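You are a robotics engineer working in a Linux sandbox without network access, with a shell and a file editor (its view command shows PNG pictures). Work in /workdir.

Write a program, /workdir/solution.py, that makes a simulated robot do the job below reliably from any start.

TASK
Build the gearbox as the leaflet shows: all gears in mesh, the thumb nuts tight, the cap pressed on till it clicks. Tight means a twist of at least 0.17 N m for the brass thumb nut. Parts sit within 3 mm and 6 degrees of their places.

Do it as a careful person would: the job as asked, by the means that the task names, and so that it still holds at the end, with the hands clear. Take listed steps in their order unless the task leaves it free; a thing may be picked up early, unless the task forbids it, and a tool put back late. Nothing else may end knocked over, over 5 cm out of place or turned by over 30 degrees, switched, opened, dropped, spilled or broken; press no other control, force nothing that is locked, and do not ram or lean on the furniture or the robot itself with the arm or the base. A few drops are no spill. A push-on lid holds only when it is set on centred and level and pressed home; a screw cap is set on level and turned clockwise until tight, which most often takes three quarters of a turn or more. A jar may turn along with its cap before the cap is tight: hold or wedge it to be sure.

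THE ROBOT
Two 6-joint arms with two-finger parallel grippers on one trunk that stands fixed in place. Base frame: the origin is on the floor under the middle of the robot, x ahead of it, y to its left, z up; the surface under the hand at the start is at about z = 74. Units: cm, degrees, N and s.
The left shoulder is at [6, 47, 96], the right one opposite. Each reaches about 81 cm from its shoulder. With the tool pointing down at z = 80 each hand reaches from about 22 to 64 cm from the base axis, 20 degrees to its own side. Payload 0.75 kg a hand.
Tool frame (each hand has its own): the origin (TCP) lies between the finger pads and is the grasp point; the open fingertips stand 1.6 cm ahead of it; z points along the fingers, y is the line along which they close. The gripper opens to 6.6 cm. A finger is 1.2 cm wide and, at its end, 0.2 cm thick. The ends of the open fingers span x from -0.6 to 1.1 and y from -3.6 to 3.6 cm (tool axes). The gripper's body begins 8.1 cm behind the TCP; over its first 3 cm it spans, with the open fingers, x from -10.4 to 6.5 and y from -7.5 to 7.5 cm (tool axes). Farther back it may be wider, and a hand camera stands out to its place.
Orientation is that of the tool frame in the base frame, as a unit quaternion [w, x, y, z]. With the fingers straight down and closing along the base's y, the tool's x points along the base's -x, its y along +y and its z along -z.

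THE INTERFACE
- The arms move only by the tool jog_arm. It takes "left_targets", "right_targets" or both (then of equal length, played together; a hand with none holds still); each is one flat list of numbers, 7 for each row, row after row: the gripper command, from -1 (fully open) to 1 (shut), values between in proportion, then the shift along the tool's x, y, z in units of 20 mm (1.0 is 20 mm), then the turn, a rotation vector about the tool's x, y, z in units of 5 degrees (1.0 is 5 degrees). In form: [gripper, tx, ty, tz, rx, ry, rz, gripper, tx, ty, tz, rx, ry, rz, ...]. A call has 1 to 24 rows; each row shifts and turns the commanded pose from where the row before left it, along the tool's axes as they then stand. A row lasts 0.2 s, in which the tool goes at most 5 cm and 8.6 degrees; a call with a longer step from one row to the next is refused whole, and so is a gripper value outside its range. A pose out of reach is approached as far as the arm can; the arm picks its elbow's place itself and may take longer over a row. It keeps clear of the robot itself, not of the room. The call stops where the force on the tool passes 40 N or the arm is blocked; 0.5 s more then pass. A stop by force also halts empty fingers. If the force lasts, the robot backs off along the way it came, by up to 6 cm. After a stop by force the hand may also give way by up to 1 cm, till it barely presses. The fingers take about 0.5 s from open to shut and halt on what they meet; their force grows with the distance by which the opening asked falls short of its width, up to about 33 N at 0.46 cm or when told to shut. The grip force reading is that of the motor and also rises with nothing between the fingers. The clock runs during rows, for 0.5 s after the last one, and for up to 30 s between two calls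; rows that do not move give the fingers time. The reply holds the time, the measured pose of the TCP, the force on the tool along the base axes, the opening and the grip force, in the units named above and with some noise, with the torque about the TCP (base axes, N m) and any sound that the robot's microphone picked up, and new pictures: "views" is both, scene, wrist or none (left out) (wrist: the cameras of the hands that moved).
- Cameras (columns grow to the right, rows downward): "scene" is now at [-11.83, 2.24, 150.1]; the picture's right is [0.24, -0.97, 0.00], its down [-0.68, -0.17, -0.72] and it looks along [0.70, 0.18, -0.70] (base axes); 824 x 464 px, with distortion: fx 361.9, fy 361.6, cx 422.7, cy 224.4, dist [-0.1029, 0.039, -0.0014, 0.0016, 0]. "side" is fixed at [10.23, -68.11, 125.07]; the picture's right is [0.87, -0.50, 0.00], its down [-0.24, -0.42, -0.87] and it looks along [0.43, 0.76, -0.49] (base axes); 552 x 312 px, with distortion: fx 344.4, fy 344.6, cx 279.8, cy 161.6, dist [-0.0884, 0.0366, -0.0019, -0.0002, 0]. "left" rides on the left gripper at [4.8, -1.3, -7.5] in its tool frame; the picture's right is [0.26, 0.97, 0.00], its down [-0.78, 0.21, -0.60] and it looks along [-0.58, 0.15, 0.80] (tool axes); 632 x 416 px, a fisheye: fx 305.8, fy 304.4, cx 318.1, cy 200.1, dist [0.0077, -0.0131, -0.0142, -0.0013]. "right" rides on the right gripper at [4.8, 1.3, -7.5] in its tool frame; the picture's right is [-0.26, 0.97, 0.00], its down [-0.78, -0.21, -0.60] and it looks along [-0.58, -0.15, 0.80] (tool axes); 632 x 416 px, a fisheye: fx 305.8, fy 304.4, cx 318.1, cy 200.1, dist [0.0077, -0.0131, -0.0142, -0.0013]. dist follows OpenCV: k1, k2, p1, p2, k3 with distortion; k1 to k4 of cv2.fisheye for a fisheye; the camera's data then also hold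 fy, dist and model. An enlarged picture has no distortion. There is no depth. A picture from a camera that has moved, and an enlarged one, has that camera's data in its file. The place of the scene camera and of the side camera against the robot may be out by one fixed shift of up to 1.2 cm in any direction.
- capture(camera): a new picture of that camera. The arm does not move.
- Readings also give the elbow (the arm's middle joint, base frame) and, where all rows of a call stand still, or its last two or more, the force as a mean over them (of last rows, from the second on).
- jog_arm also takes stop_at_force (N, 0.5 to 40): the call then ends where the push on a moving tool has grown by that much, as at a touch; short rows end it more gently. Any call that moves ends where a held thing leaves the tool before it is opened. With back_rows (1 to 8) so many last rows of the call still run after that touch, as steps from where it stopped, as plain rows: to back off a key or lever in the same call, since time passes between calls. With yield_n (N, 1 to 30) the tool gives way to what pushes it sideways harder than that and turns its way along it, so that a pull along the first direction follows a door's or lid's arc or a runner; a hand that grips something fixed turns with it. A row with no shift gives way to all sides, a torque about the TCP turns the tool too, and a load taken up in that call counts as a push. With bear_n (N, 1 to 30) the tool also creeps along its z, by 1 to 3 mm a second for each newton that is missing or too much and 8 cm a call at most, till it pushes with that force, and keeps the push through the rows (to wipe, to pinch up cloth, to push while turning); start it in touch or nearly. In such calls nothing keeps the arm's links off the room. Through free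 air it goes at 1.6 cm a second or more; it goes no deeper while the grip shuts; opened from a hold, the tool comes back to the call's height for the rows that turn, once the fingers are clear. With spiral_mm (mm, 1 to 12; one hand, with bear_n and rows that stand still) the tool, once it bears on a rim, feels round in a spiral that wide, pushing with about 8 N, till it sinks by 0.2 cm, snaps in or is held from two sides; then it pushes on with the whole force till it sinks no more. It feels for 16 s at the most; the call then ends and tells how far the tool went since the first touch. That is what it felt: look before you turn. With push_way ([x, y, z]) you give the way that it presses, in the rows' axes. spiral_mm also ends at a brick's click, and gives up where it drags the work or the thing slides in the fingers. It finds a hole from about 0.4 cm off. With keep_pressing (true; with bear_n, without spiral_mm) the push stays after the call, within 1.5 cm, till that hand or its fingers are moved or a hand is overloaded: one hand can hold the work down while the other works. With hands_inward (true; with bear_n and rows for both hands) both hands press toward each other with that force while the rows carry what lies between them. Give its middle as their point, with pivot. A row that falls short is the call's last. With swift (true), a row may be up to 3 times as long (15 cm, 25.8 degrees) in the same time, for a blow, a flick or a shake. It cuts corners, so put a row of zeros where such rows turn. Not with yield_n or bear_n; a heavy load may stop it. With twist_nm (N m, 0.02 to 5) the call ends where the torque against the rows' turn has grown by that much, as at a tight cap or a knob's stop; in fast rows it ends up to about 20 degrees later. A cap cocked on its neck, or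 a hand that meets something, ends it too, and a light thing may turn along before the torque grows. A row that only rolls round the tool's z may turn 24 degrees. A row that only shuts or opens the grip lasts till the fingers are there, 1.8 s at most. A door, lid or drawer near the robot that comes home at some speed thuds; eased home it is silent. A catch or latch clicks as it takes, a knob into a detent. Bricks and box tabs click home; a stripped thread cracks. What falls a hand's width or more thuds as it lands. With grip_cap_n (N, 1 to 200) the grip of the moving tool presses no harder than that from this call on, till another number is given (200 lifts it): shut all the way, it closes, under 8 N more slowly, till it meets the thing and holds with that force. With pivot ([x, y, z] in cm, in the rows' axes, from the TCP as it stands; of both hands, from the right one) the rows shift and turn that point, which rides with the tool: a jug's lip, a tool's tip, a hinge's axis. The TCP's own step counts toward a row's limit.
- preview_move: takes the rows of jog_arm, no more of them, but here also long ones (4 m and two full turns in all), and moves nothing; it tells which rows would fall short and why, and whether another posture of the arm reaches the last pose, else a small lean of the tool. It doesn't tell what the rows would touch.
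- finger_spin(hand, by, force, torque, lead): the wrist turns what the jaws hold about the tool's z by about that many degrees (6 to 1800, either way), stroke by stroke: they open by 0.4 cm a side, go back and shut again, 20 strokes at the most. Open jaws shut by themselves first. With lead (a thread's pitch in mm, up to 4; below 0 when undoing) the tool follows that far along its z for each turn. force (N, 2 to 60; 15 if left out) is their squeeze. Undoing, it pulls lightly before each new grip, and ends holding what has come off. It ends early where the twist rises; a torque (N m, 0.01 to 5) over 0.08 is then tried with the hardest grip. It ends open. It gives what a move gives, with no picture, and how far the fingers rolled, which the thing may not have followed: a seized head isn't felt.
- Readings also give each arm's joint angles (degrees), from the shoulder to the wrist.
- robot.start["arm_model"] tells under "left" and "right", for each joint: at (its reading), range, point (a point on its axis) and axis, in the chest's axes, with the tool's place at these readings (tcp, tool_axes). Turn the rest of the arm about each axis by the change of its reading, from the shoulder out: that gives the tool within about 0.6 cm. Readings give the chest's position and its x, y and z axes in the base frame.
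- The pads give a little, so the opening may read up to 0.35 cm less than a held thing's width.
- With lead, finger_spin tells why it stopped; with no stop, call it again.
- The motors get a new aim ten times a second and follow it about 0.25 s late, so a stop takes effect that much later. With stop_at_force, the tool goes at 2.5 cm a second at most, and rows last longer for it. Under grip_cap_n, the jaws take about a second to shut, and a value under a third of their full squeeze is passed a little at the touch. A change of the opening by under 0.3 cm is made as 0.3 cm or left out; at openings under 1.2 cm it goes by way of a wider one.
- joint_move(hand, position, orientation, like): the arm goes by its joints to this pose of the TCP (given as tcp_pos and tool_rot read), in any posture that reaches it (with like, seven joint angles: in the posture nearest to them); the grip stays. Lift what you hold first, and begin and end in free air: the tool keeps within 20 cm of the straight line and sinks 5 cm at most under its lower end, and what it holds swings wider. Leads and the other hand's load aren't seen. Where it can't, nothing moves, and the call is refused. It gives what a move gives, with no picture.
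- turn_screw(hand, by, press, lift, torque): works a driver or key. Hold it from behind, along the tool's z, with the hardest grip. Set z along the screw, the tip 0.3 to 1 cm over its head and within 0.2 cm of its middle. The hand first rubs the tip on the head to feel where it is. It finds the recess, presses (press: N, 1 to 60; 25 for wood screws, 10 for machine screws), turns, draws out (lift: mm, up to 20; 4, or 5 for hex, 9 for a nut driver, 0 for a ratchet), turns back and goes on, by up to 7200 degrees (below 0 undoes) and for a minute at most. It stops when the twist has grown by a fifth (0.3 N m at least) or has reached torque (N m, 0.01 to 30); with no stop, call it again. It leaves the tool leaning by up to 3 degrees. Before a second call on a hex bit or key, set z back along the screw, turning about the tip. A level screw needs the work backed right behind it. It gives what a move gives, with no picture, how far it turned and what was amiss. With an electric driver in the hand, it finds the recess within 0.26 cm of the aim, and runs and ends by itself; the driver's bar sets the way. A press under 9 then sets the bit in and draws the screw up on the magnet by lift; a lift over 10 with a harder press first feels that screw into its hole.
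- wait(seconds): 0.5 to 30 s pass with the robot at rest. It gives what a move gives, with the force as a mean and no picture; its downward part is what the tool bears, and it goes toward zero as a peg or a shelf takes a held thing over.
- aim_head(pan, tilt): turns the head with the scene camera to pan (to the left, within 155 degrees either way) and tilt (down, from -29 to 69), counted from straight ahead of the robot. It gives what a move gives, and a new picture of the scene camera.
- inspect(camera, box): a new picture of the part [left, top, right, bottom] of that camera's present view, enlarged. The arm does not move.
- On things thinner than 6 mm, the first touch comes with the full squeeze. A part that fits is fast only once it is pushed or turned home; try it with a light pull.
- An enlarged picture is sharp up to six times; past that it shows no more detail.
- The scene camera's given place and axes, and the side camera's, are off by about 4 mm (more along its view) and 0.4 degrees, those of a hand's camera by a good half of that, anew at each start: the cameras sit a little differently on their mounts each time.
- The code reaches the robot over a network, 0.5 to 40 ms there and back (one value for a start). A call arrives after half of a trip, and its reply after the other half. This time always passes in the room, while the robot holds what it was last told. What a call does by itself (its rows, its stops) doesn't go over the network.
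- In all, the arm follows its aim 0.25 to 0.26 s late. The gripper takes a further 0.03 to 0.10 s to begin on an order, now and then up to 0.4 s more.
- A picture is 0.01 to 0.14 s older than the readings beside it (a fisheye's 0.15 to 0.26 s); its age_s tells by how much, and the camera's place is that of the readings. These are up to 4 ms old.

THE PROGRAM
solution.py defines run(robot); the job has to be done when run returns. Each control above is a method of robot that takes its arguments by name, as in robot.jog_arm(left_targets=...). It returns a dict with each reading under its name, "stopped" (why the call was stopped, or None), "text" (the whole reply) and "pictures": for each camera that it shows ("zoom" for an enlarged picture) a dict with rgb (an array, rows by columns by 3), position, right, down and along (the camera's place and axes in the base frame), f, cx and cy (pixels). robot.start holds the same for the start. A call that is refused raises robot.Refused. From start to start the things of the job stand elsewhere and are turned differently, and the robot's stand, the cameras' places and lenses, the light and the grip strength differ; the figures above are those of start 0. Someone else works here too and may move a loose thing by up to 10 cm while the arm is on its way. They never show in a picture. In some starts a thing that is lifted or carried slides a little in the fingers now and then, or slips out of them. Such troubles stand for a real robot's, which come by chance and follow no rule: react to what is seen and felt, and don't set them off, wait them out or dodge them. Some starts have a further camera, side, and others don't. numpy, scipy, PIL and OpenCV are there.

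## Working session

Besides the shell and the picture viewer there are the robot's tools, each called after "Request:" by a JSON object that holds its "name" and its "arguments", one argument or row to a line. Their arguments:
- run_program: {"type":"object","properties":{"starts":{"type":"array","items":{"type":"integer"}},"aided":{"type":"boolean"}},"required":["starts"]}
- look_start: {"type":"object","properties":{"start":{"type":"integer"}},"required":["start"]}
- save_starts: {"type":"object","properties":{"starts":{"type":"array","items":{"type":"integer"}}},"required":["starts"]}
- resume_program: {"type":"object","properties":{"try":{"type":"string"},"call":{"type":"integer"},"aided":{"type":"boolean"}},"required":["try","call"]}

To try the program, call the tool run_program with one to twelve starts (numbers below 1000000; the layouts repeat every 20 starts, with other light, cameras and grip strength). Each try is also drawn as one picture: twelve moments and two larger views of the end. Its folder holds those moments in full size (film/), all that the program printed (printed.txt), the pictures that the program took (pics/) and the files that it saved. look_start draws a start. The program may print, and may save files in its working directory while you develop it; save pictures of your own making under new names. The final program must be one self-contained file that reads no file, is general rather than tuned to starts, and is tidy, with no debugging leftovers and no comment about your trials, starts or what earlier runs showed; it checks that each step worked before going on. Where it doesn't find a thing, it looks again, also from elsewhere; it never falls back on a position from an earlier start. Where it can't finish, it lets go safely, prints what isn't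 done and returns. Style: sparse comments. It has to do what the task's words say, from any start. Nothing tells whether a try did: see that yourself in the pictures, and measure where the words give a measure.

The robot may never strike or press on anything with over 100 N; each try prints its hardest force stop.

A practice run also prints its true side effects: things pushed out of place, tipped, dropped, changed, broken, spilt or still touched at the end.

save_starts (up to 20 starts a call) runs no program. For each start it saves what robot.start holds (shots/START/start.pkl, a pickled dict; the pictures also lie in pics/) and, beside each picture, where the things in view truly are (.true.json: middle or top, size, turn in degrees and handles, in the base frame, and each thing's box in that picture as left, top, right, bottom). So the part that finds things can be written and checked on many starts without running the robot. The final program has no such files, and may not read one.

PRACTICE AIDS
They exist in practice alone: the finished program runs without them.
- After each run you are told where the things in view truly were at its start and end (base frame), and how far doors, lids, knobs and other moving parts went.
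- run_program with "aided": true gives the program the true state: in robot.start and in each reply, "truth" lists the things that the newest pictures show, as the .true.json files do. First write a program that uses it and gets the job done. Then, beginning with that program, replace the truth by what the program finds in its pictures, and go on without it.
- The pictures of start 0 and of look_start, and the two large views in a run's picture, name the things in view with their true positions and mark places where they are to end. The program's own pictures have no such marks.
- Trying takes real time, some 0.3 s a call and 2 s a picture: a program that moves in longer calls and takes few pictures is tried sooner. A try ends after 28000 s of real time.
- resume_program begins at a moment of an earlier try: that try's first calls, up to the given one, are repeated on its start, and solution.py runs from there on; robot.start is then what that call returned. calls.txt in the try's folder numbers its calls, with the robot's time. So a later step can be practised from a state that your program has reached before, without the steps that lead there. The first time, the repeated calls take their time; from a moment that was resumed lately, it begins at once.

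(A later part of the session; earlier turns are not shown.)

```bash
cd /workdir; wc -l src/*; cat body.py; cat dbg.py
```

```text
   193 src/a_geom.py
   130 src/b_parts.py
   190 src/c_view.py
   301 src/d_arm.py
   100 src/e_table.py
    67 src/f_rig.py
   533 src/g_bench.py
   552 src/h_job.py
  2066 total
_run=run
def pano(job,name):
    job.use(None); v=panorama(job.robot,0,55); v.T=job.head_error@v.T; job.robot.capture(camera='scene')
    pickle.dump((dict(rgb=cv2.imencode('.png',v.rgb)[1],f=v.f,centre=v.centre,T=v.T,masked=np.packbits(v.masked>0)),(job.table,DBG['truth'])),open('pano_%s.pk'%name,'wb'))
def run(robot):
    robot=Spy(robot); job=Job(robot)
    try:
        job.attempt(job.start)
        start=int(os.getcwd().split('start')[-1]) if 'start' in os.getcwd() else 0
        for n,(kind,wanted) in enumerate((('sun',[85]),('crank',[85]),('cap',[85,170]),('nut',[85,170]),('planet',[85]),('nut',[50]))):
            try:
                part=min([p for p in job.loose if p.kind==kind],key=lambda p:min(a.distance(p.place) for a in job.arms))
                log('=====',kind,wanted)
                for w in wanted:
                    tilt=job.inspect(part)
                    job.turn_over(part,tilt,w)
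                job.inspect(part); pano(job,'%d_%s'%(n,kind))
                log('----- right')
                job.set_upright(part); log('UPRIGHT')
            except Setback as e: log('SETBACK',e); job.withdraw()
        job.withdraw()
    except Exception:
        import traceback; log('CRASH',traceback.format_exc()); print('CRASH',traceback.format_exc()[-300:])

import pickle, os, time
np.set_printoptions(suppress=True,linewidth=200,precision=2)
DBG=dict(n=0,calls=0,t=0,truth=None)
def log(*a):
    with open('log.txt','a') as f: print('%d %.0f'%(DBG['calls'],DBG['t']),*[round(float(x),2) if isinstance(x,(float,np.floating)) else x for x in a],file=f)
def snap(name,v,parts,T,others=()):
    DBG['n']+=1; im=v.rgb[:,:,::-1].copy()
    P,D=v.visible(parts,T,others)
    if len(P):
        uv,n=v.normals(P,D,T); m,st=v.nearest_edges(uv,n,2)
        for (u,w),a,b in zip(uv,m,st): cv2.circle(im,(int(u*16),int(w*16)),16,(0,255,0) if abs(a)<1 and b>.4 else (255,0,255),-1,cv2.LINE_AA,4)
    os.makedirs('s',exist_ok=True); f='s/%04d_%s'%(DBG['calls'],name); cv2.imwrite(f+'.jpg',im)
    pickle.dump((dict(rgb=cv2.imencode('.png',v.rgb)[1],f=v.f,centre=v.centre,T=v.T,masked=np.packbits(v.masked>0)),T),open(f+'.pk','wb'))
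class Spy:
    def __init__(s,r): s.r=r; s.start=r.start; s.Refused=r.Refused
    def __getattr__(s,k):
        if k.startswith('__') or k=='r': raise AttributeError(k)
        def call(**kw):
            out=getattr(s.r,k)(**kw); DBG['calls']+=1; DBG['t']=out.get('t',DBG['t'])
            if out.get('truth'): DBG['truth']=out['truth']
            if out.get('stopped'): log('  STOPPED',k,out['stopped'])
            if 'out of reach' in out.get('text',''): log('  SHORT',[l for l in out['text'].split('\n') if 'out of reach' in l])
            if k in('finger_spin',): log('  TEXT',[l for l in out['text'].split('\n') if not l.startswith(('left_','right_','chest','head','t:','stops so'))])
            else:
                odd=[l for l in out.get('text','').split('\n') if not l.startswith(('left','right','chest','head','t:','stopped','stops so')) and l.strip()]
                if odd and k not in('inspect','aim_head','preview_move'): log('  TEXT',odd)
            return out
        return call
def truth(*names):
    for t in DBG['truth'] or []:
        if any(n in t['name'].split() for n in names) and (33<t['centre'][0]<48 and abs(t['centre'][1])<20 or 'base' in names): log('  TRUE',t['name'],t['centre'],t['yaw'],'tilt',t['tilt'],t['foot_top_z'])
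def checkpoint(job,name):
    r=job.robot; job.robot=None; ch=job.__dict__.pop('chart',None)
    for a in job.arms: a.robot=None
    def plain(o): return (type(o).__name__,o.__dict__)
    state=dict(job={k:v for k,v in job.__dict__.items() if k not in('arms','rig','busy','loose','fitted','load','pending','errand','shunned')},
        arms=[{k:v for k,v in a.__dict__.items() if k not in('chain','partner')} for a in job.arms],chains=[a.chain.__dict__ for a in job.arms],
        rig=(job.rig.state,job.rig.covariance),busy=job.busy and job.arms.index(job.busy),
        loose=[(p.kind,p.T) for p in job.loose],fitted=[(p.kind,p.T) for p in job.fitted],calls=DBG['calls'],
        chart=ch and (ch.view.rgb,ch.view.f,ch.view.centre,ch.view.T,ch.table))
    with suppress(Exception): pickle.dump(state,open('cp_%04d_%s.pkl'%(DBG['calls'],name),'wb'))
    job.robot=r; job.chart=ch
    for a in job.arms: a.robot=r
def restore(cls,robot,f):
    st=pickle.load(open(f,'rb')); job=cls.__new__(cls); job.__dict__.update(st['job']); job.robot=robot; job.arms=[]; job.load=job.pending=job.errand=None; job.shunned=[]
    for d,c in zip(st['arms'],st['chains']):
        a=Arm.__new__(Arm); a.__dict__.update(d); a.robot=robot; a.chain=Chain.__new__(Chain); a.chain.__dict__.update(c); job.arms.append(a); a.clicks=0; a.chain.hand_of_roll=-1.0
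    job.arms[0].partner,job.arms[1].partner=job.arms[::-1]; job.seat=None
    job.rig=Rig(job.arms,np.eye(4)); job.rig.state,job.rig.covariance=st['rig']; job.busy=None if st['busy'] is None else job.arms[st['busy']]
    job.loose=[Part(*p) for p in st['loose']]; job.fitted=[Part(*p) for p in st['fitted']]; DBG['calls']=st['calls']
    if st['chart']: job.chart=Chart(View(*st['chart'][:4]),st['chart'][4])
    return job
KIND={'gearbox base':'base','skate bearing':'bearing','ring gear':'ring','planet gear':'planet','sun gear':'sun','three-armed cover':'cover','hand crank':'crank','brass thumb nut':'nut','shaft cap':'cap'}
def truth_near(kind,p):
    for t in DBG['truth'] or []:
        if KIND.get(t['name'])==kind and norm(np.array(t['centre'][:2])-p[:2])<6: log('  TRUE',t['name'],t['centre'],t['yaw'],'tilt',t['tilt'])
```

```bash
cd /workdir; grep -E "=====|-----|fallen|TRUE|TURN|SETBACK|UPRIGHT| gap" runs/055_start105/log.txt | cut -c1-220 | tail -n +48; cat src/a_geom.py src/b_parts.py
```

```text
180 238  gap 2.3 [-0.18  0.75 -0.64]
192 256  fallen nut {0: np.float64(0.23), 52: np.float64(0.25), 90: np.float64(0.6), 180: np.float64(0.22)} [28.11 12.35 75.39] 89.72
192 256   TRUE brass thumb nut [28.4, 12.0, 75.2] 178.0 tilt 90
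192 256 TURN nut 90 cost 7.35 left yaw -91.76 lean 25 to 150.0 [35.66 35.21 76.12] [50.34 21.25 86.89] [ 4.21 77.84  5.01]
195 261  fallen nut {90: np.float64(0.47)} [28.16 12.42 75.52] 89.28
195 261   TRUE brass thumb nut [28.4, 12.0, 75.2] 178.0 tilt 90
198 264  gap 2.3 [1.29 0.69 0.06]
210 282  fallen nut {0: np.float64(0.29), 52: np.float64(0.24), 90: np.float64(0.26), 180: np.float64(0.36)} [36.18 35.1  75.91] 178.66
210 282   TRUE brass thumb nut [36.2, 35.4, 75.2] -91.0 tilt 158
219 286 ----- right
222 290  fallen nut {0: np.float64(0.29), 52: np.float64(0.23), 90: np.float64(0.23), 180: np.float64(0.35)} [36.17 35.09 75.88] 179.32
222 290   TRUE brass thumb nut [36.2, 35.4, 75.2] -91.0 tilt 158
222 290 TURN nut 180 cost 28.59 left yaw -30 lean -35 to 100.0 [41.25 22.75 75.6 ] [ 3.58 77.66  4.25] [ 58.13  56.28 135.45]
225 295  fallen nut {180: np.float64(0.52)} [36.2  35.02 75.81] 179.16
225 295   TRUE brass thumb nut [36.2, 35.4, 75.2] -91.0 tilt 158
233 303  gap 2.3 [-0.59 -0.42 -0.11]
249 328  fallen nut {0: np.float64(0.16), 52: np.float64(0.25), 90: np.float64(0.61), 180: np.float64(0.2)} [40.79 22.65 75.4 ] 89.59
249 328   TRUE brass thumb nut [40.7, 22.3, 75.2] 163.0 tilt 90
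249 328 TURN nut 90 cost 4.79 left yaw 72.93 lean 45 to 10.0 [36.09 34.9  74.35] [ 35.61  81.34 141.41] [10.74 75.73 12.53]
252 334  fallen nut {90: np.float64(0.55)} [40.63 22.65 75.28] 90.18
252 334   TRUE brass thumb nut [40.7, 22.3, 75.2] 163.0 tilt 90
263 343  gap 2.24 [-2.95  1.44 -1.62]
276 364  fallen nut {0: np.float64(0.55), 52: np.float64(0.31), 90: np.float64(0.3), 180: np.float64(0.23)} [36.35 34.78 74.26] 0.5
276 364   TRUE brass thumb nut [36.4, 35.1, 74.8] 30.0 tilt 0
276 364 UPRIGHT
276 364 ===== planet [85]
279 367  fallen planet {0: np.float64(0.77), 90: np.float64(0.2), 130: np.float64(0.24), 180: np.float64(0.31)} [26.94 32.6  74.18] 0.54
279 367   TRUE planet gear [27.0, 32.9, 75.1] -46.0 tilt 0
279 367 TURN planet 0 cost 4.36 left yaw 330 lean -35 to 80.0 [43.19 18.21 76.24] [ 1.88 67.85  1.78] [ 40.5   79.81 132.37]
282 372  fallen planet {0: np.float64(0.74)} [26.94 32.56 74.12] 0.45
282 372   TRUE planet gear [27.0, 32.9, 75.1] -46.0 tilt 0
290 380  gap 3.92 [ 1.83 -1.05  0.83]
305 407  fallen planet {0: np.float64(0.21), 90: np.float64(0.22), 130: np.float64(0.21), 180: np.float64(0.56)} [46.41 21.   76.49] 178.07
305 407   TRUE planet gear [46.6, 21.4, 75.1] 54.0 tilt 180
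314 412 ----- right
317 417  fallen planet {0: np.float64(0.25), 90: np.float64(0.21), 130: np.float64(0.27), 180: np.float64(0.63)} [46.42 21.02 76.54] 177.89
317 417   TRUE planet gear [46.6, 21.4, 75.1] 54.0 tilt 180
317 417 TURN planet 180 cost 28.31 left yaw 240 lean -35 to 100.0 [45.57 18.98 76.46] [36.06 68.74 54.79] [ 47.68  69.51 127.21]
320 424  fallen planet {180: np.float64(0.68)} [46.3  21.03 76.47] 178.5
320 424   TRUE planet gear [46.6, 21.4, 75.1] 54.0 tilt 180
328 431  gap 4.03 [-1.61 -0.   -1.66]
343 452  fallen planet {0: np.float64(0.1), 90: np.float64(0.15), 130: np.float64(0.15), 180: np.float64(0.11)} [42.44 15.52 76.66] 129.52
343 452   TRUE planet gear [42.8, 15.6, 75.1] 38.0 tilt 180
343 452 SETBACK the planet is not where it was
348 461 ===== nut [50]
351 464  fallen nut {0: np.float64(0.56), 52: np.float64(0.32), 90: np.float64(0.28), 180: np.float64(0.25)} [36.32 34.8  74.24] 0.24
351 464   TRUE brass thumb nut [36.4, 35.1, 74.8] 30.0 tilt 0
351 464 TURN nut 0 cost 1.36 left yaw 30 lean 15 to 50.0 [35.47 35.31 74.79] [32.28 24.76 88.75] [ 3.46 78.35  4.15]
354 470  fallen nut {0: np.float64(0.59)} [36.34 34.8  74.18] 0.25
354 470   TRUE brass thumb nut [36.4, 35.1, 74.8] 30.0 tilt 0
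362 478  gap 2.3 [ 0.01 -0.72  0.56]
374 494  fallen nut {0: np.float64(0.25), 52: np.float64(0.58), 90: np.float64(0.26), 180: np.float64(0.26)} [35.43 35.2  74.85] 53.84
374 494   TRUE brass thumb nut [36.0, 35.1, 75.1] -15.0 tilt 54
383 499 ----- right
386 503  fallen nut {0: np.float64(0.24), 52: np.float64(0.55), 90: np.float64(0.27), 180: np.float64(0.25)} [35.44 35.19 74.83] 53.84
386 503   TRUE brass thumb nut [36.0, 35.1, 75.1] -15.0 tilt 54
386 503 TURN nut 52 cost 2.29 left yaw -39.71 lean -25 to 2.0 [35.99 34.97 74.24] [ 6.26 65.53  9.75] [ 30.9   48.36 138.67]
389 507  fallen nut {52: np.float64(0.53)} [35.43 35.14 74.77] 53.9
389 507   TRUE brass thumb nut [36.0, 35.1, 75.1] -15.0 tilt 54
397 514  gap 2.24 [0.13 0.63 0.5 ]
411 535  fallen nut {0: np.float64(0.56), 52: np.float64(0.31), 90: np.float64(0.25), 180: np.float64(0.26)} [35.96 34.99 74.26] 0.15
411 535   TRUE brass thumb nut [36.0, 35.3, 74.8] 95.0 tilt 0
411 535 UPRIGHT
"""Builds the planetary gearbox: bearings, ring, planets, sun, cover, thumb nuts, crank, cap.

Units are cm, degrees and N. A pose is a 4 x 4 matrix; a part's origin is the middle of its foot.
"""
from collections import namedtuple
from contextlib import suppress
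from functools import lru_cache
from itertools import product

import cv2
import numpy as np
from scipy.spatial import ConvexHull, cKDTree
from scipy.spatial.transform import Rotation

X, Y, Z = np.eye(3)
TIP = 1.6
Fit = namedtuple('Fit', 'T support information')


def rot(v):
    return cv2.Rodrigues(np.radians(np.asarray(v, float)))[0]


def rotvec(R):
    return np.degrees(Rotation.from_matrix(R[:3, :3]).as_rotvec())


def pose(p=(0, 0, 0), R=None, yaw=0.0):
    T = np.eye(4)
    T[:3, :3] = rot(Z * yaw) if R is None else R
    T[:3, 3] = p
    return T


def inv(T):
    return pose(-T[:3, :3].T @ T[:3, 3], T[:3, :3].T)


def apply(T, P):
    return np.asarray(P, float) @ T[:3, :3].T + T[:3, 3]


def nudge(d):
    return pose(d[:3], rot(d[3:]))


def offset(T):
    return np.r_[T[:3, 3], rotvec(T)]


def difference(A, B):
    """The shift and turn from B to A, along the base's axes."""
    return np.r_[A[:3, 3] - B[:3, 3], rotvec(A[:3, :3] @ B[:3, :3].T)]


def yaw_of(T):
    return np.degrees(np.arctan2(T[1, 0] - T[0, 1], T[0, 0] + T[1, 1]))


def tilt_of(T):
    return np.degrees(np.arccos(np.clip(T[2, 2], -1, 1)))


def wrap(a, period=360.0):
    return (a + period / 2) % period - period / 2


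def heading(a):
    return np.array([np.cos(np.radians(a)), np.sin(np.radians(a)), 0.0])


def bearing_of(v):
    return np.degrees(np.arctan2(v[1], v[0]))


def norm(v):
    return float(np.linalg.norm(v))


def polar(r, a):
    a = np.radians(a)
    return np.stack([r * np.cos(a), r * np.sin(a)], -1)


def circle(r, centre=(0, 0), n=36):
    return polar(r, np.arange(n) * 360 / n) + centre[:2]


def box(x0, x1, y0, y1):
    return np.array([[x0, y0], [x1, y0], [x1, y1], [x0, y1]], float)


def repeated(points, n):
    return np.vstack([np.asarray(points, float) @ rot(Z * 360 * k / n)[:2, :2].T for k in range(n)])


def mirrored(half):
    """An outline's half at y <= 0, followed by its mirror image."""
    half = np.asarray(half, float)
    return np.vstack([half, half[::-1] * [1, -1]])


class Layer:
    """Outlines (the first is the outer one) drawn out from z0 to z1.

    `edges` names those that show in pictures: top, bottom, sides."""
    CELL = 0.025

    def __init__(self, z0, z1, edges, *outlines):
        self.z0, self.z1, self.edges, self.outlines = z0, z1, edges, outlines
        self.corner = outlines[0].min(0) - 4 * self.CELL
        w, h = ((outlines[0].max(0) - self.corner) / self.CELL + 5).astype(int)
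        grid = np.zeros((h, w), np.uint8)
        cv2.fillPoly(grid, [np.int32((o - self.corner) / self.CELL * 16) for o in outlines], 1, shift=4)
        self.grid = cv2.erode(grid, np.ones((3, 3), np.uint8)) > 0

    def hides(self, P, eye):
        d = eye - P
        dz = np.where(np.abs(d[:, 2]) < 1e-6, 1e-6, d[:, 2])
        a, b = (self.z0 + 0.015 - P[:, 2]) / dz, (self.z1 - 0.015 - P[:, 2]) / dz
        lo, hi = np.maximum(np.minimum(a, b), 0), np.minimum(np.maximum(a, b), 1)
        hidden = np.zeros(len(P), bool)
        k = np.nonzero(hi > lo)[0]
        t = lo[k, None] + (hi - lo)[k, None] * np.linspace(0, 1, 14)
        cell = np.rint((P[k, None, :2] + t[..., None] * d[k, None, :2] - self.corner) / self.CELL).astype(int)
        h, w = self.grid.shape
        hidden[k] = self.grid[cell[..., 1].clip(0, h - 1), cell[..., 0].clip(0, w - 1)].any(1)
        return hidden


class Shape:
    """A rigid thing made of layers, with points and tangents along the edges of all but the first `blank` ones."""

    def __init__(self, step, *layers, blank=0):
        self.step, self.layers, self.drawn = step, layers, layers[blank:]
        self.height = max(layer.z1 for layer in layers)
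        middle, self.radius = cv2.minEnclosingCircle(np.float32(np.vstack([layer.outlines[0] for layer in layers])))
        self.middle = np.r_[middle, 0]
        points, tangents = [np.zeros((0, 3))], [np.zeros((0, 3))]
        for layer in self.drawn:
            for outline in layer.outlines:
                d = np.roll(outline, -1, 0) - outline
                length = np.hypot(*d.T)
                n = np.maximum(1, np.rint(length / step)).astype(int)
                i = np.repeat(np.arange(len(outline)), n)
                share = (np.arange(len(i)) - np.repeat(np.cumsum(n) - n, n) + 0.5) / n[i]
                for letter, z in (('t', layer.z1), ('b', layer.z0)):
                    if letter in layer.edges:
                        points.append(np.c_[outline[i] + share[:, None] * d[i], np.full(len(i), z)])
                        tangents.append(np.c_[d[i] / length[i, None], np.zeros(len(i))])
        self.points, self.tangents = np.vstack(points), np.vstack(tangents)

    def edges(self, eye):
        points, tangents = [self.points], [self.tangents]
        for layer in self.drawn:
            if 's' in layer.edges:
                outline = layer.outlines[0]
                d, e = np.roll(outline, -1, 0) - outline, eye[:2] - outline
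                facing = d[:, 0] * e[:, 1] - d[:, 1] * e[:, 0] < 0
                n = max(2, int((layer.z1 - layer.z0) / self.step))
                z = layer.z0 + (layer.z1 - layer.z0) * (np.arange(n) + 0.5) / n
                for corner in outline[facing != np.roll(facing, 1)]:
                    points.append(np.c_[np.tile(corner, (n, 1)), z])
                    tangents.append(np.tile(Z, (n, 1)))
        return np.vstack(points), np.vstack(tangents)

    def hides(self, P, eye):
        hidden = np.zeros(len(P), bool)
        for layer in self.layers:
            hidden |= layer.hides(P, eye)
        return hidden


class Solid:
    """The convex hull of some corners."""

    def __init__(self, corners):
        self.corners, self.hull = np.asarray(corners, float), ConvexHull(corners)
        self.planes = self.hull.equations

    def distance(self, P):
        return (P @ self.planes[:, :3].T + self.planes[:, 3]).max(1)

    def edges(self, eye):
        facing = self.planes[:, :3] @ eye + self.planes[:, 3] > 0
        ends = np.array([self.corners[np.delete(self.hull.simplices[i], k)] for i in np.nonzero(facing)[0]
                         for k in range(3) if not facing[self.hull.neighbors[i, k]]])
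        d = ends[:, 1] - ends[:, 0]
        share = np.linspace(0.04, 0.96, 24)[:, None, None]
        return (ends[:, 0] + share * d).reshape(-1, 3), np.tile(d / np.linalg.norm(d, axis=1)[:, None], (24, 1))

    def hides(self, P, eye):
        return P[:, 2] < TIP - 3.5


def gear_layers():
    full = repeated(mirrored([(1.41, -0.24), (1.8, -0.235), (2.07, -0.065)]), 12)
    roof = repeated(mirrored([(1.41, -0.147), (1.8, -0.1), (2.07, -0.038)]), 12)
    return Layer(0.1, 1.0, 't', full), Layer(1.0, 1.2, 't', roof)


def base_shape():
    plate = repeated(polar(1.18, np.linspace(0, 90, 6)) + 6.105, 4)
    layers = [Layer(0.2, 1.2, 't', plate), Layer(1.2, 1.4, 'b', circle(7.155, n=120), circle(6.65, n=120)),
              Layer(1.4, 1.61, 't', circle(7.155, n=120), circle(6.78, n=120)),
              Layer(0, 3.41, 'ts', box(-10.03, -9.18, -1.96, 1.96)), Layer(0, 1.2, '', box(-9.18, -7, -1.96, 1.96))]
    for p in PINS:
        layers += [Layer(1.2, 1.33, 't', circle(0.535, p, 14)), Layer(1.33, 2.5, 's', circle(0.38, p, 24)),
                   Layer(2.5, 2.75, 't', circle(0.265, p, 12))]
    for p in STUDS:
        layers += [Layer(1.2, 3.68, 'tbs', circle(0.645, p, 20)), Layer(3.68, 5.72, 's', circle(0.3, p, 24)),
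                   Layer(5.72, 5.82, 't', circle(0.2, p, 12))]
    return Shape(0.25, *layers)


def bearing_shape():
    return Shape(0.12, Layer(0, 0.7, 'ts', circle(1.08), circle(0.445, n=18)),
                 Layer(0.69, 0.7, 't', circle(0.935), circle(0.62, n=24)))


def ring_shape():
    def teeth(root, tip):
        return repeated([(5.745, -root), (5.167, -tip), (5.167, tip), (5.745, root)], 36)
    return Shape(0.3, Layer(0, 0.95, '', circle(6.6, n=120), teeth(0.34, 0.1)),
                 Layer(0.95, 1.19, 't', circle(6.528, n=120), teeth(0.196, 0.063)))


def planet_shape():
    return Shape(0.16, *gear_layers(), Layer(1.2, 2.2, 'tbs', circle(1.104)),
                 Layer(2.2, 2.3, 't', circle(1.005), circle(0.448, n=18)))


def sun_shape():
    return Shape(0.16, *gear_layers(), Layer(1.2, 5.4, 'tbs', circle(0.95)), Layer(5.4, 6.25, 'tbs', circle(0.75, n=6)),
                 Layer(6.25, 6.4, 't', circle(0.618, n=6)), Layer(6.4, 7.1, 'ts', circle(0.403, n=16)),
                 Layer(7.1, 7.2, 't', circle(0.302, n=16)))


def cover_shape():
    arm = np.vstack([polar(1.81, np.linspace(-55, -25.9, 4)), polar(1.112, np.linspace(-134.7, -45.3, 7)) + (4.2, 0),
                     [(6.6, -0.79)]])
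    outline = repeated(mirrored(arm), 3)
    holes = [circle(0.341, p, 12) for p in polar(4.2, np.array([0, 120, 240]))]
    legs = [Layer(0, 1.31, 'bs', leg) for leg in repeated(box(5.82, 6.6, -0.79, 0.79), 3).reshape(3, 4, 2)]
    return Shape(0.25, Layer(1.31, 1.5, 'b', outline), Layer(1.5, 2.2, 't', outline, circle(1.03, n=24), *holes), *legs)


def nut_shape():
    return Shape(0.12, Layer(0.35, 1.45, 'bs', circle(1.15)), Layer(1.45, 1.6, 't', circle(1.045), circle(0.341, n=14)))


def crank_shape():
    arm = mirrored([(1.07, -0.74), (5.45, -0.74), (5.8, -0.364)])
    return Shape(0.2, Layer(0, 0.2, 'b', circle(1.303)), Layer(0.2, 0.95, 'ts', circle(1.303), circle(0.768, n=6)),
                 Layer(0, 0.89, 't', arm), Layer(1.6, 2.9, 's', circle(0.74, (5, 0), 24)),
                 Layer(2.9, 3.29, 't', circle(0.507, (5, 0), 18)))


def cap_shape():
    return Shape(0.12, Layer(0, 1.21, 'tbs', circle(1.003)), Layer(1.21, 1.4, '', circle(0.3, n=8)))


def whole_shapes():
    """The parts that can topple, with the edges of their undersides."""
    gear = Layer(0.1, 0.11, 'b', gear_layers()[0].outlines[0])
    below = dict(bearing=[Layer(0, 0.01, 'b', *[circle(r) for r in (1.08, 0.935, 0.62, 0.445)])],
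                 planet=[gear, Layer(0, 0.01, 'b', circle(1.1))], sun=[gear, Layer(0, 0.01, 'b', circle(1.1))],
                 crank=[Layer(0, 0.01, 'b', SHAPES['crank'].layers[2].outlines[0]), Layer(0, 0.01, 'b', circle(0.768, n=6))],
                 cap=[Layer(0, 0.01, 'b', circle(0.42, n=18))])
    shapes = {kind: Shape(SHAPES[kind].step, *SHAPES[kind].layers, *layers) for kind, layers in below.items()}
    return dict(shapes, nut=Shape(0.12, Layer(0, 0.01, 'b', circle(0.341, n=14)), Layer(0, 0.6, 'tbs', circle(0.75)),
                                  Layer(0.6, 1.45, 'tbs', circle(1.15)), SHAPES['nut'].layers[1]))


def fingers(gap, length=4.5):
    """The two tapering fingers, from their tips back, in the tool's axes."""
    return [Solid([(x, side * (gap / 2 + y), TIP - h) for h in (0, length) for x in (-0.18 - 0.365 * h, 0.83 + 0.183 * h)
                   for y in (0.1 * h, 0.14 + 0.48 * h)]) for side in (1, -1)]


def block(xs, ys, zs):
    return Solid([(x, y, z) for x in xs for y in ys for z in zs])


def knuckles(gap):
    """The fingers' thick roots."""
    return [Solid([(x, side * (gap / 2 + y), TIP - h) for h, xs, ys in (
        (4.5, (-1.85, 1.7), (0.45, 2.3)), (5.6, (-2.3, 2.0), (0.55, 2.6)), (6.6, (-2.7, 3.0), (0.65, 2.6)),
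        (9.2, (-2.9, 3.0), (0.7, 2.6))) for x in xs for y in ys]) for side in (1, -1)]


PINS = np.vstack([(0, 0), polar(3.6, np.array([90, 210, 330]))])
STUDS = polar(4.2, np.array([30, 150, 270]))
SHAPES = dict(base=base_shape(), bearing=bearing_shape(), ring=ring_shape(), planet=planet_shape(), sun=sun_shape(),
              cover=cover_shape(), nut=nut_shape(), crank=crank_shape(), cap=cap_shape())
SHAFT = Shape(0.06, *SHAPES['sun'].layers[3:])
LANDMARKS = dict(SHAPES, **{kind: Shape(SHAPES[kind].step, *SHAPES[kind].layers, blank=blank)
                            for kind, blank in dict(ring=2, planet=3, sun=7, nut=1, crank=5, cap=2).items()})
PERIODS = dict(base=360, bearing=0, ring=10, planet=30, sun=60, cover=120, nut=0, crank=360, cap=0)
WHOLE = whole_shapes()
# The turns about its x axis in which a part can lie, and the place and width at which it is taken then.
Topple = namedtuple('Topple', 'tilts waist width')
TOPPLES = dict(bearing=Topple((90,), 0.35 * Z, 2.2), planet=Topple((90, 130, 180), 0.6 * Z, 4.1),
               sun=Topple((105,), 2.8 * Z, 1.9), nut=Topple((52, 90, 180), 1.05 * Z, 2.35),
               crank=Topple((-90, 90), (5, 0, 2.2), 1.48), cap=Topple((90, 180), 0.65 * Z, 2.0))
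PALM = [block((-2.8, 3.3), (-7.5, 7.5), (-7.6, -11)), block((3.3, 6.5), (-2.3, 2.3), (-7.2, -10)),
        block((-11.5, 0), (-3, 3), (-9.8, -16)), block((-5, 5), (-5, 5), (-11, -24))]


def alone(kind):
    return [(SHAPES[kind], np.eye(4))]


def lying(kind, tilt):
    """The pose of a part that is turned about its x axis and touches the level 0, with its middle over the origin."""
    shape = WHOLE[kind]
    T = pose(R=rot(tilt * X)) @ pose(-shape.middle - Z * shape.height / 2)
    return pose(-apply(T, shape.points)[:, 2].min() * Z) @ T


@lru_cache(None)
def hand_solids(gap):
    return fingers(gap) + knuckles(gap) + PALM
```

```bash
cd /workdir; cat src/c_view.py src/e_table.py src/f_rig.py
```

```text
def best_of(fits):
    return max(fits, key=lambda fit: fit.support, default=Fit(np.eye(4), 0.0, np.zeros((6, 6))))


def camera_pose(picture):
    axes = np.column_stack([picture['right'], picture['down'], picture['along']])
    return pose(picture['position'], Rotation.from_matrix(axes).as_matrix())


def enlarge(robot, camera, lens, middle, half):
    """An enlarged picture `half` to either side of `middle`, both given in the plane 1 cm before the camera."""
    size = np.array(lens['rgb'].shape[1::-1])
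    ends = np.array([[middle[0] + k * half, middle[1], 1] for k in (-1, 1)])
    K = np.array([[lens['f'], 0, lens['cx']], [0, lens.get('fy', lens['f']), lens['cy']], [0, 0, 1.0]])
    if lens.get('model') == 'fisheye':
        uv = cv2.fisheye.distortPoints(ends[None, :, :2].copy(), K, np.array(lens['dist'], float))[0]
    else:
        uv = cv2.projectPoints(ends, np.zeros(3), np.zeros(3), K, np.array(lens.get('dist', np.zeros(5)), float))[0][:, 0]
    extent = np.array([np.clip(abs(uv[1, 0] - uv[0, 0]) / 2, 25, size[0] / 2), 6])
    centre = np.clip(uv.mean(0), extent, size - extent)
    return robot.inspect(camera=camera, box=np.r_[centre - extent, centre + extent].astype(int).tolist())['pictures']['zoom']


def panorama(robot, pan, tilt):
    """The whole work area in one large picture, pieced together from enlargements of the head camera."""
    lens = robot.aim_head(pan=pan, tilt=tilt)['pictures']['scene']
    f, size = 1700.0, np.array([2100, 800])
    total, weight = np.zeros((*size[::-1], 3), np.float32), np.zeros((*size[::-1], 1), np.float32)
    for middle in [(x, y) for x in (0, -0.4, 0.4) for y in (-0.113, 0.113)]:
        tile = enlarge(robot, 'scene', lens, middle, 0.225)
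        k = f / tile['f']
        M = np.array([[k, 0, size[0] / 2 - k * tile['cx']], [0, k, size[1] / 2 - k * tile['cy']]])
        share = np.minimum.outer(*[np.minimum(np.arange(n), np.arange(n)[::-1]) for n in tile['rgb'].shape[:2]])
        image = cv2.warpAffine(np.float32(tile['rgb']), M, size, flags=cv2.INTER_CUBIC, borderMode=cv2.BORDER_REPLICATE)
        share = cv2.warpAffine(np.float32(share), M, size)[..., None]
        total, weight = total + image * share, weight + share
    rgb = np.uint8((total / np.maximum(weight, 1e-3)).clip(0, 255))
    return View(rgb, f, size / 2, camera_pose(tile))


class View:
    """An enlarged (pinhole) picture and the pose of its camera."""

    def __init__(self, rgb, f, centre, T):
        self.rgb, self.f, self.centre, self.T = rgb, f, np.array(centre, float), T
        self.size = np.array(self.rgb.shape[1::-1])
        self.image = cv2.GaussianBlur(np.float32(self.rgb / 255.0) ** 0.75 * 255, (0, 0), 0.8)
        self.masked = np.zeros(self.rgb.shape[:2], np.uint8)

    def crop(self, point, radius):
        uv, half = self.project(point), radius * self.f / norm(point - self.T[:3, 3]) + 20
        lo = np.clip(uv - half, 0, self.size - 16).astype(int)
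        hi = np.clip(uv + half, lo + 16, self.size).astype(int)
        return View(self.rgb[lo[1]:hi[1], lo[0]:hi[0]], self.f, self.centre - lo, self.T)

    def project(self, P):
        Q = apply(inv(self.T), P)
        return self.centre + self.f * Q[..., :2] / np.maximum(Q[..., 2:], 0.5)

    def on_level(self, uv, z):
        ray = self.T[:3, :3] @ np.r_[(np.asarray(uv) - self.centre) / self.f, 1]
        return self.T[:3, 3] + ray * (z - self.T[2, 3]) / ray[2]

    def cover(self, solids, T, margin):
        """Leaves out what lies behind these solids."""
        for solid in solids:
            outline = cv2.convexHull(np.int32(self.project(apply(T, solid.corners)).clip(-9000, 9000)))
            cv2.fillPoly(self.masked, [outline], 1)
            cv2.polylines(self.masked, [outline], True, 1, int(2 * margin * self.f / 10) + 1)

    def shows(self, uv, margin=4):
        ok = ((uv > margin) & (uv < self.size - 1 - margin)).all(1)
        cell = np.rint(uv[ok]).astype(int)
        ok[ok] = self.masked[cell[:, 1], cell[:, 0]] == 0
        return ok

    def visible(self, parts, T, others=()):
        """Edge points and tangents, in the frame T, of `parts` (shape, pose in T) that the camera sees."""
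        eye = apply(inv(T), self.T[:3, 3])
        found = []
        for shape, S in parts:
            P, D = shape.edges(apply(inv(S), eye))
            found.append(np.c_[apply(S, P), D @ S[:3, :3].T])
        found = np.vstack(found)
        found = found[self.shows(self.project(apply(T, found[:, :3])))]
        for shape, S in list(parts) + [(shape, inv(T) @ W) for shape, W in others]:
            found = found[~shape.hides(apply(inv(S), found[:, :3]), apply(inv(S), eye))]
        return found[:, :3], found[:, 3:]

    def normals(self, P, D, T):
        uv = self.project(apply(T, P))
        d = self.project(apply(T, P + 0.01 * D)) - uv
        return uv, d[:, ::-1] * [1, -1] / (np.hypot(*d.T)[:, None] + 1e-9)

    def profiles(self, uv, normal, reach):
        """Colour contrast across each edge point, from -reach to reach pixels."""
        line = uv[:, None] + np.arange(-reach - 1, reach + 2)[None, :, None] * normal[:, None]
        along = (normal[:, ::-1] * [1, -1])[:, None]
        colour = sum(cv2.remap(self.image, np.float32(line + k * along), None, cv2.INTER_LINEAR,
                               borderMode=cv2.BORDER_REPLICATE) for k in (-1.5, 0, 1.5)) / 3
        return np.linalg.norm(colour[:, 2:] - colour[:, :-2], axis=2) / 2

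    def nearest_edges(self, uv, normal, reach):
        g = self.profiles(uv, normal, reach + 1)
        left, mid, right = g[:, :-2], g[:, 1:-1], g[:, 2:]
        place = np.arange(-reach, reach + 1) + ((left - right) / np.minimum(2 * (left - 2 * mid + right), -1e-6)).clip(-1, 1)
        strength = (mid >= left) * (mid > right) * mid ** 2 / (mid ** 2 + 6 ** 2)
        best = np.argmax(strength * np.exp(-(place / reach) ** 2 * 1.5), 1)
        rows = np.arange(len(uv))
        return place[rows, best], strength[rows, best]

    def edge_maps(self, blur):
        """For eight directions, how near each pixel is to a sharp edge facing that way."""
        gx, gy = cv2.Sobel(self.image, -1, 1, 0) / 8, cv2.Sobel(self.image, -1, 0, 1) / 8
        xx, xy, yy = (gx * gx).sum(2), (gx * gy).sum(2), (gy * gy).sum(2)
        power, angle = xx + yy, np.arctan2(2 * xy, xx - yy)
        strength = power / (power + 7 ** 2) * (self.masked == 0)
        maps = []
        for k in range(8):
            m = np.float32(strength * np.maximum(np.cos(angle - k * np.pi / 4), 0) ** 2)
            m = cv2.dilate(m, np.ones((blur, blur), np.uint8))
            maps.append(cv2.GaussianBlur(m, (0, 0), blur / 2) - 0.5 * cv2.blur(m, (6 * blur + 1, 6 * blur + 1)))
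        return np.array(maps)

    def search(self, parts, guesses, reach, others=(), level=False, keep=3):
        """The best poses found by sliding each guess up to `reach` cm across the picture."""
        scale = self.f / norm(guesses[0][:3, 3] - self.T[:3, 3])
        stride = int(np.clip(round(reach * scale / 18), 2, 4))
        maps = self.edge_maps(stride + 1 | 1)
        span = int(reach * scale / stride + 1)
        pad = span * stride + 2
        maps = np.pad(maps, ((0, 0), (pad, pad), (pad, pad)))
        ranked = []
        for T in guesses:
            P, D = self.visible(parts, T, others)
            if len(P) < 12:
                continue
            uv, normal = self.normals(P, D, T)
            facing = np.rint(np.arctan2(normal[:, 1], normal[:, 0]) / np.pi * 8).astype(int) % 8
            score = np.zeros((2 * span + 1, 2 * span + 1), np.float32)
            for k, (u, v) in zip(facing, np.rint(uv).astype(int) + 2):
                score += maps[k, v:v + 2 * span * stride + 1:stride, u:u + 2 * span * stride + 1:stride]
            score /= len(P) + 10
            middle = apply(T, P.mean(0))
            for _ in range(2):
                v, u = np.unravel_index(score.argmax(), score.shape)
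                shift = (np.array([u, v]) - span) * stride
                if level:
                    move = pose(self.on_level(self.project(middle) + shift, middle[2]) - middle)
                else:
                    move = self.T @ nudge(np.degrees([0, 0, 0, -shift[1], shift[0], 0]) / self.f) @ inv(self.T)
                ranked.append((score[v, u], move @ T))
                score[max(v - 2, 0):v + 3, max(u - 2, 0):u + 3] = -1
        return [T for _, T in sorted(ranked, key=lambda item: -item[0])[:keep]]

    def refine(self, parts, T, sigma, others=(), prior=None, reaches=(9, 6, 4, 3, 2)):
        """Fits the edges to the picture, held to `prior` by `sigma`. The support is the share of edges found."""
        prior = T if prior is None else prior
        stiffness = np.diag(1 / np.asarray(sigma, float) ** 2)
        for i, reach in enumerate(reaches):
            if i % 2 == 0:
                P, D = self.visible(parts, T, others)
            if len(P) < 12:
                return Fit(T, 0.0, np.zeros((6, 6)))
            uv, normal = self.normals(P, D, T)
            miss, strength = self.nearest_edges(uv, normal, reach)
            J = np.column_stack([((self.project(apply(T @ nudge(e), P)) - uv) * normal).sum(1) * 1e3
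                                 for e in np.eye(6) * 1e-3])
            away, step = offset(inv(prior) @ T), np.zeros(6)
            for _ in range(4):
                w = strength / (1 + ((miss - J @ step) / (0.25 * reach)) ** 2) ** 2 * 40 / max(len(P), 120)
                step = np.linalg.solve(J.T @ (J * w[:, None]) + stiffness, J.T @ (w * miss) - stiffness @ away)
            T = T @ nudge(step)
        return Fit(T, np.sum(strength * np.exp(-(miss - J @ step) ** 2 / 1.5)) / (len(P) + 5), J.T @ (J * w[:, None]))

    def locate_fallen(self, kind, point, reach, tilts):
        """For each tilt, the best fit of a part that lies so on the table near `point`."""
        fits = {}
        for tilt in tilts:
            yaws = range(0, 360, 12) if tilt % 180 else range(0, PERIODS[kind] or 1, 6)
            rolls = dict(planet=(0, 10, 20), sun=(0, 10, 20), crank=[-tilt / 14]).get(kind, [0]) if tilt % 180 else [0]
            guesses = [pose(point, yaw=a) @ lying(kind, tilt) @ pose(yaw=b) for a in yaws for b in rolls]
            sigma = [0.4, 0.4, 0.4, 4, 4, 5 if PERIODS[kind] else 0.01]
            fits[tilt] = self.locate([(WHOLE[kind], np.eye(4))], guesses, reach, sigma, level=True, keep=6)
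        return fits

    def locate(self, parts, guesses, reach, sigma, others=(), level=False, keep=3):
        return best_of(self.refine(parts, T, sigma, others) for T in self.search(parts, guesses, reach, others, level, keep))


def opened(mask, rows, columns):
    return cv2.morphologyEx(np.uint8(mask), cv2.MORPH_OPEN, np.ones((rows, columns), np.uint8))


class Chart:
    """A picture of the table redrawn as seen from straight above."""
    CELL, CORNER, SIZE = 0.25, np.array([18.0, -60.0]), (230, 480)
    # hue and its tolerance, least and most saturation, least and most brightness against the table
    TINTS = dict(base=(0, 180, 0, 0.2, 0.3, 0.92), ring=(222, 22, 0.25, 1, 0.3, 9), cover=(0, 180, 0, 0.18, 1.0, 9),
                 sun=(44, 14, 0.62, 1, 0.3, 9), planet=(19, 12, 0.4, 1, 0.3, 9), crank=(0, 14, 0.25, 1, 0.5, 9),
                 bearing=(0, 16, 0.27, 1, 0.55, 9), cap=(130, 40, 0.2, 1, 0.3, 9), nut=(39, 16, 0.66, 1, 0.3, 9))

    def __init__(self, view, table):
        self.view, self.table = view, table
        self.cells = np.moveaxis(np.indices(self.SIZE), 0, -1) * self.CELL + self.CORNER
        self.smooth = cv2.GaussianBlur(view.rgb, (0, 0), 1.0)
        self.wood = np.median(self.colours(0)[60:160, 160:360].reshape(-1, 3), 0)
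        self.leaflet = self.behind_leaflets()
        bare = self.tinted(0, 38, 13, 0.11, 0.62, 0.5, 1.25) | self.tinted(0, 0, 180, 0, 0.2, 0.93, 1.25)
        labels = cv2.connectedComponents(opened(bare & ~self.leaflet, 5, 5), connectivity=4)[1]
        self.bare = labels == np.bincount(labels[60:160, 160:360].ravel(), minlength=2)[1:].argmax() + 1

    def colours(self, height):
        uv = self.view.project(np.dstack([self.cells, np.full(self.SIZE, self.table + height)]))
        return cv2.remap(self.smooth, np.float32(uv), None, cv2.INTER_LINEAR)

    def tinted(self, height, hue, tolerance, pale, vivid, dark, bright):
        balanced = np.float32(self.colours(height) / self.wood * (1, 0.89, 0.71))
        h, s, v = cv2.split(cv2.cvtColor(balanced, cv2.COLOR_RGB2HSV))
        return (np.abs(wrap(h - hue)) <= tolerance) & (s >= pale) & (s <= vivid) & (v > dark) & (v < bright)

    def behind_leaflets(self):
        """The cells beyond the long thin shadows at the leaflets' feet."""
        dark = np.uint8(self.tinted(0, 0, 180, 0, 1, 0.01, 0.45) & (self.cells[..., 0] > 48))
        lines = cv2.HoughLinesP(dark - opened(dark, 8, 8), 1, np.pi / 360, 60, minLineLength=72, maxLineGap=5)
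        feet = np.zeros(self.SIZE, np.uint8)
        for u0, v0, u1, v1 in [] if lines is None else lines.reshape(-1, 4):
            if abs(v1 - v0) < 0.2 * abs(u1 - u0):
                more = np.array([u1 - u0, v1 - v0]) / np.hypot(u1 - u0, v1 - v0) * 30
                cv2.line(feet, np.int32((u0, v0) - more).tolist(), np.int32((u1, v1) + more).tolist(), 1)
        return np.maximum.accumulate(feet) > 0

    def at(self, grid, points):
        cell = np.rint((points - self.CORNER) / self.CELL).astype(int).clip(0, np.array(self.SIZE) - 1)
        return grid[cell[..., 0], cell[..., 1]]

    def raster(self, outlines, margin):
        mask = np.zeros(self.SIZE, np.uint8)
        for outline in filter(len, outlines):
            hull = cv2.convexHull(np.int32((np.asarray(outline)[:, :2] - self.CORNER)[:, ::-1] / self.CELL))
            cv2.fillPoly(mask, [hull], 1)
            cv2.polylines(mask, [hull], True, 1, int(2 * margin / self.CELL) + 1)
        return mask > 0

    def clutter(self, known, area):
        """Points on the highest things that would fit the patches which no `known` points explain."""
        eye = self.view.T[:3, 3]
        shadows = [np.vstack([P, eye + (P - eye) * (self.table - eye[2]) / (P[:, 2:] - eye[2])]) for P in known]
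        patch = opened(~self.bare & ~self.leaflet & ~self.raster(shadows, 1.3) & area, 7, 7)
        points, standing = [np.zeros((0, 3))], patch > 0
        for height in np.arange(1, 16, 2.0):
            k = (eye[2] - self.table) / (eye[2] - self.table - height)
            cell = np.float32((eye[:2] + (self.cells - eye[:2]) * k - self.CORNER) / self.CELL)
            standing &= cv2.remap(patch, cell[..., 1], cell[..., 0], cv2.INTER_NEAREST) > 0
            cells = self.cells[::4, ::4][standing[::4, ::4]]
            points.append(np.c_[cells, np.full(len(cells), self.table + height + 0.5)])
        feet = self.cells[:, ::6][np.diff(self.leaflet[:, ::6], axis=0, prepend=False)]
        points += [np.c_[feet + (0.35 * height, 0), np.full(len(feet), self.table + height)] for height in range(1, 30, 2)]
        return np.vstack(points)

    def candidates(self, kind, foot, taken):
        """Middles of the patches that have the part's colour and size, the likeliest first."""
        shape = SHAPES[kind]
        mask = np.float32(self.tinted(foot + min(shape.height, 1.2), *self.TINTS[kind]))
        n = int((1.3 * shape.radius + 1) / self.CELL)
        r = np.hypot(*np.indices((2 * n + 1, 2 * n + 1)) - n) / n
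        score = cv2.GaussianBlur(cv2.filter2D(mask, -1, (1 - 2 * r ** 2) * (r < 1) / n ** 2), (0, 0), 1.5)
        peaks = (score == cv2.dilate(score, np.ones((n | 1, n | 1), np.uint8))) & (score > 0.02)
        rim = (r > 0.75) & (r < 1)
        peaks &= (cv2.filter2D(np.float32(self.bare), -1, rim / rim.sum()) > (0.08 if foot else 0.4)) & ~self.leaflet
        for centre, radius in taken:
            peaks &= np.linalg.norm(self.cells - centre[:2], axis=2) > radius
        ranked = sorted(zip(self.cells[peaks], score[peaks]), key=lambda peak: -peak[1])
        return [(np.r_[p, self.table + foot], s) for p, s in ranked]

    def find(self, kind, count, foot=0.0, taken=()):
        """Poses of up to `count` upright parts of one kind, outside the circles `taken`."""
        shape, period, fits, found = SHAPES[kind], PERIODS[kind], [], []
        for p, tint in self.candidates(kind, foot, taken)[:2 * count + 5]:
            guesses = [pose(p, yaw=a) @ pose(-shape.middle) for a in np.arange(0, max(period, 1), min(6, period / 4) or 1)]
            view = self.view.crop(p + Z * shape.height / 2, shape.radius + shape.height / 2 + 2.5)
            sigma = [1, 1, 1 if kind == 'base' else 0.01, 0.3, 0.3, 5 if period else 0.01]
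            fit = view.locate(alone(kind), guesses, 2.2 if shape.radius > 2 else 1.2, sigma, level=True)
            fits.append((fit.support + 0.3 * min(tint, 0.5), fit.T))
        for quality, T in sorted(fits, key=lambda fit: -fit[0]):
            if quality > 0.55 and all(norm(T[:3, 3] - other[:3, 3]) > 1.5 for other in found):
                found.append(T)
        return found[:count]


class Rig:
    """A Kalman filter over both arms' joint and camera errors and the pose of the gearbox base."""
    SPREAD = np.array([1.2, 0.5, 0.5, 3.3, 2.2, 3.5, 0.2, 0.2, 0.2, 0.3, 0.3, 0.3, 0.5, 0.4, 0.15])

    def __init__(self, arms, base):
        self.arms = arms
        self.state = np.r_[np.zeros(30), base[:3, 3], yaw_of(base)]
        self.covariance = np.diag(np.r_[self.SPREAD, self.SPREAD, 1, 1, 1, 1] ** 2)
        self.random = np.random.default_rng(0)

    def errors(self, arm, state):
        return state[15 * self.arms.index(arm):][:15]

    @property
    def base(self):
        return pose(self.state[30:33], yaw=self.state[33])

    def loosen(self, shift, turn):
        self.covariance[30:, 30:] += np.diag([shift, shift, 0, turn]) ** 2

    def update(self, predict, measured, information):
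        noise = np.linalg.inv(information + 1e-3 * np.eye(6)) + np.diag(np.repeat([0.02, 0.06], 3) ** 2)
        x, back = self.state, inv(measured)
        for _ in range(4):
            miss = offset(back @ predict(x))
            H = np.column_stack([(offset(back @ predict(x + e)) - miss) * 100 for e in np.eye(34) / 100])
            gain = self.covariance @ H.T @ np.linalg.inv(H @ self.covariance @ H.T + noise)
            x = self.state - gain @ (miss + H @ (self.state - x))
        self.state, self.covariance = x, self.covariance - gain @ H @ self.covariance
        self.covariance = (self.covariance + self.covariance.T) / 2
        for arm in self.arms:
            arm.error = self.errors(arm, x)

    def see_base(self, arm, view, parts, others=()):
        """Finds the base with `parts` on it in a hand camera's picture and learns from it."""
        def predict(x):
            return inv(arm.camera(arm.q, self.errors(arm, x))) @ pose(x[30:33], yaw=x[33])

        expected = view.T @ predict(self.state)
        guesses = [view.T @ predict(x) for x in self.random.multivariate_normal(self.state, self.covariance, 200)]
        shift, turn = np.std([offset(inv(expected) @ T) for T in guesses], 0).reshape(2, 3).max(1)
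        guesses = [expected] + guesses[:int(6 * turn ** 2)]
        sigma = np.repeat([0.3 + shift, 1 + turn], 3)
        reaches = (14, 12, 9, 9, 6, 4, 3, 2) if turn > 1 else (9, 6, 4, 3, 2)
        fits = [view.refine(parts, T, sigma, others, reaches=reaches)
                for T in view.search(parts, guesses, min(0.6 + 2 * shift, 4), others, keep=8 if turn > 1 else 2)]
        fit = best_of(fits)
        if 0.15 < fit.support < 0.5:
            turned = [fit.T @ pose(yaw=a) for a in range(-30, 31, 3)]
            other = best_of(view.refine(parts, T, sigma, others) for T in turned)
            fit = other if other.support > fit.support + 0.06 else fit
        if fit.support < 0.33:
            return None
        self.update(predict, inv(view.T) @ fit.T, fit.information)
        self.fit = fit  #dbg
        view.T = arm.camera(arm.q, arm.error)
        return fit.support

    def see_fingers(self, arm, view):
        parts = [(finger, np.eye(4)) for finger in fingers(arm.gap)]
        view.masked[:] = 0
        fit = view.locate(parts, [arm.tool], 0.8, np.repeat([0.3, 0.5], 3))
        self.fit = fit  #dbg
        if fit.support > 0.4:
            self.update(lambda x: inv(nudge(self.errors(arm, x)[6:12]) @ arm.mount), inv(view.T) @ fit.T, fit.information)
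```

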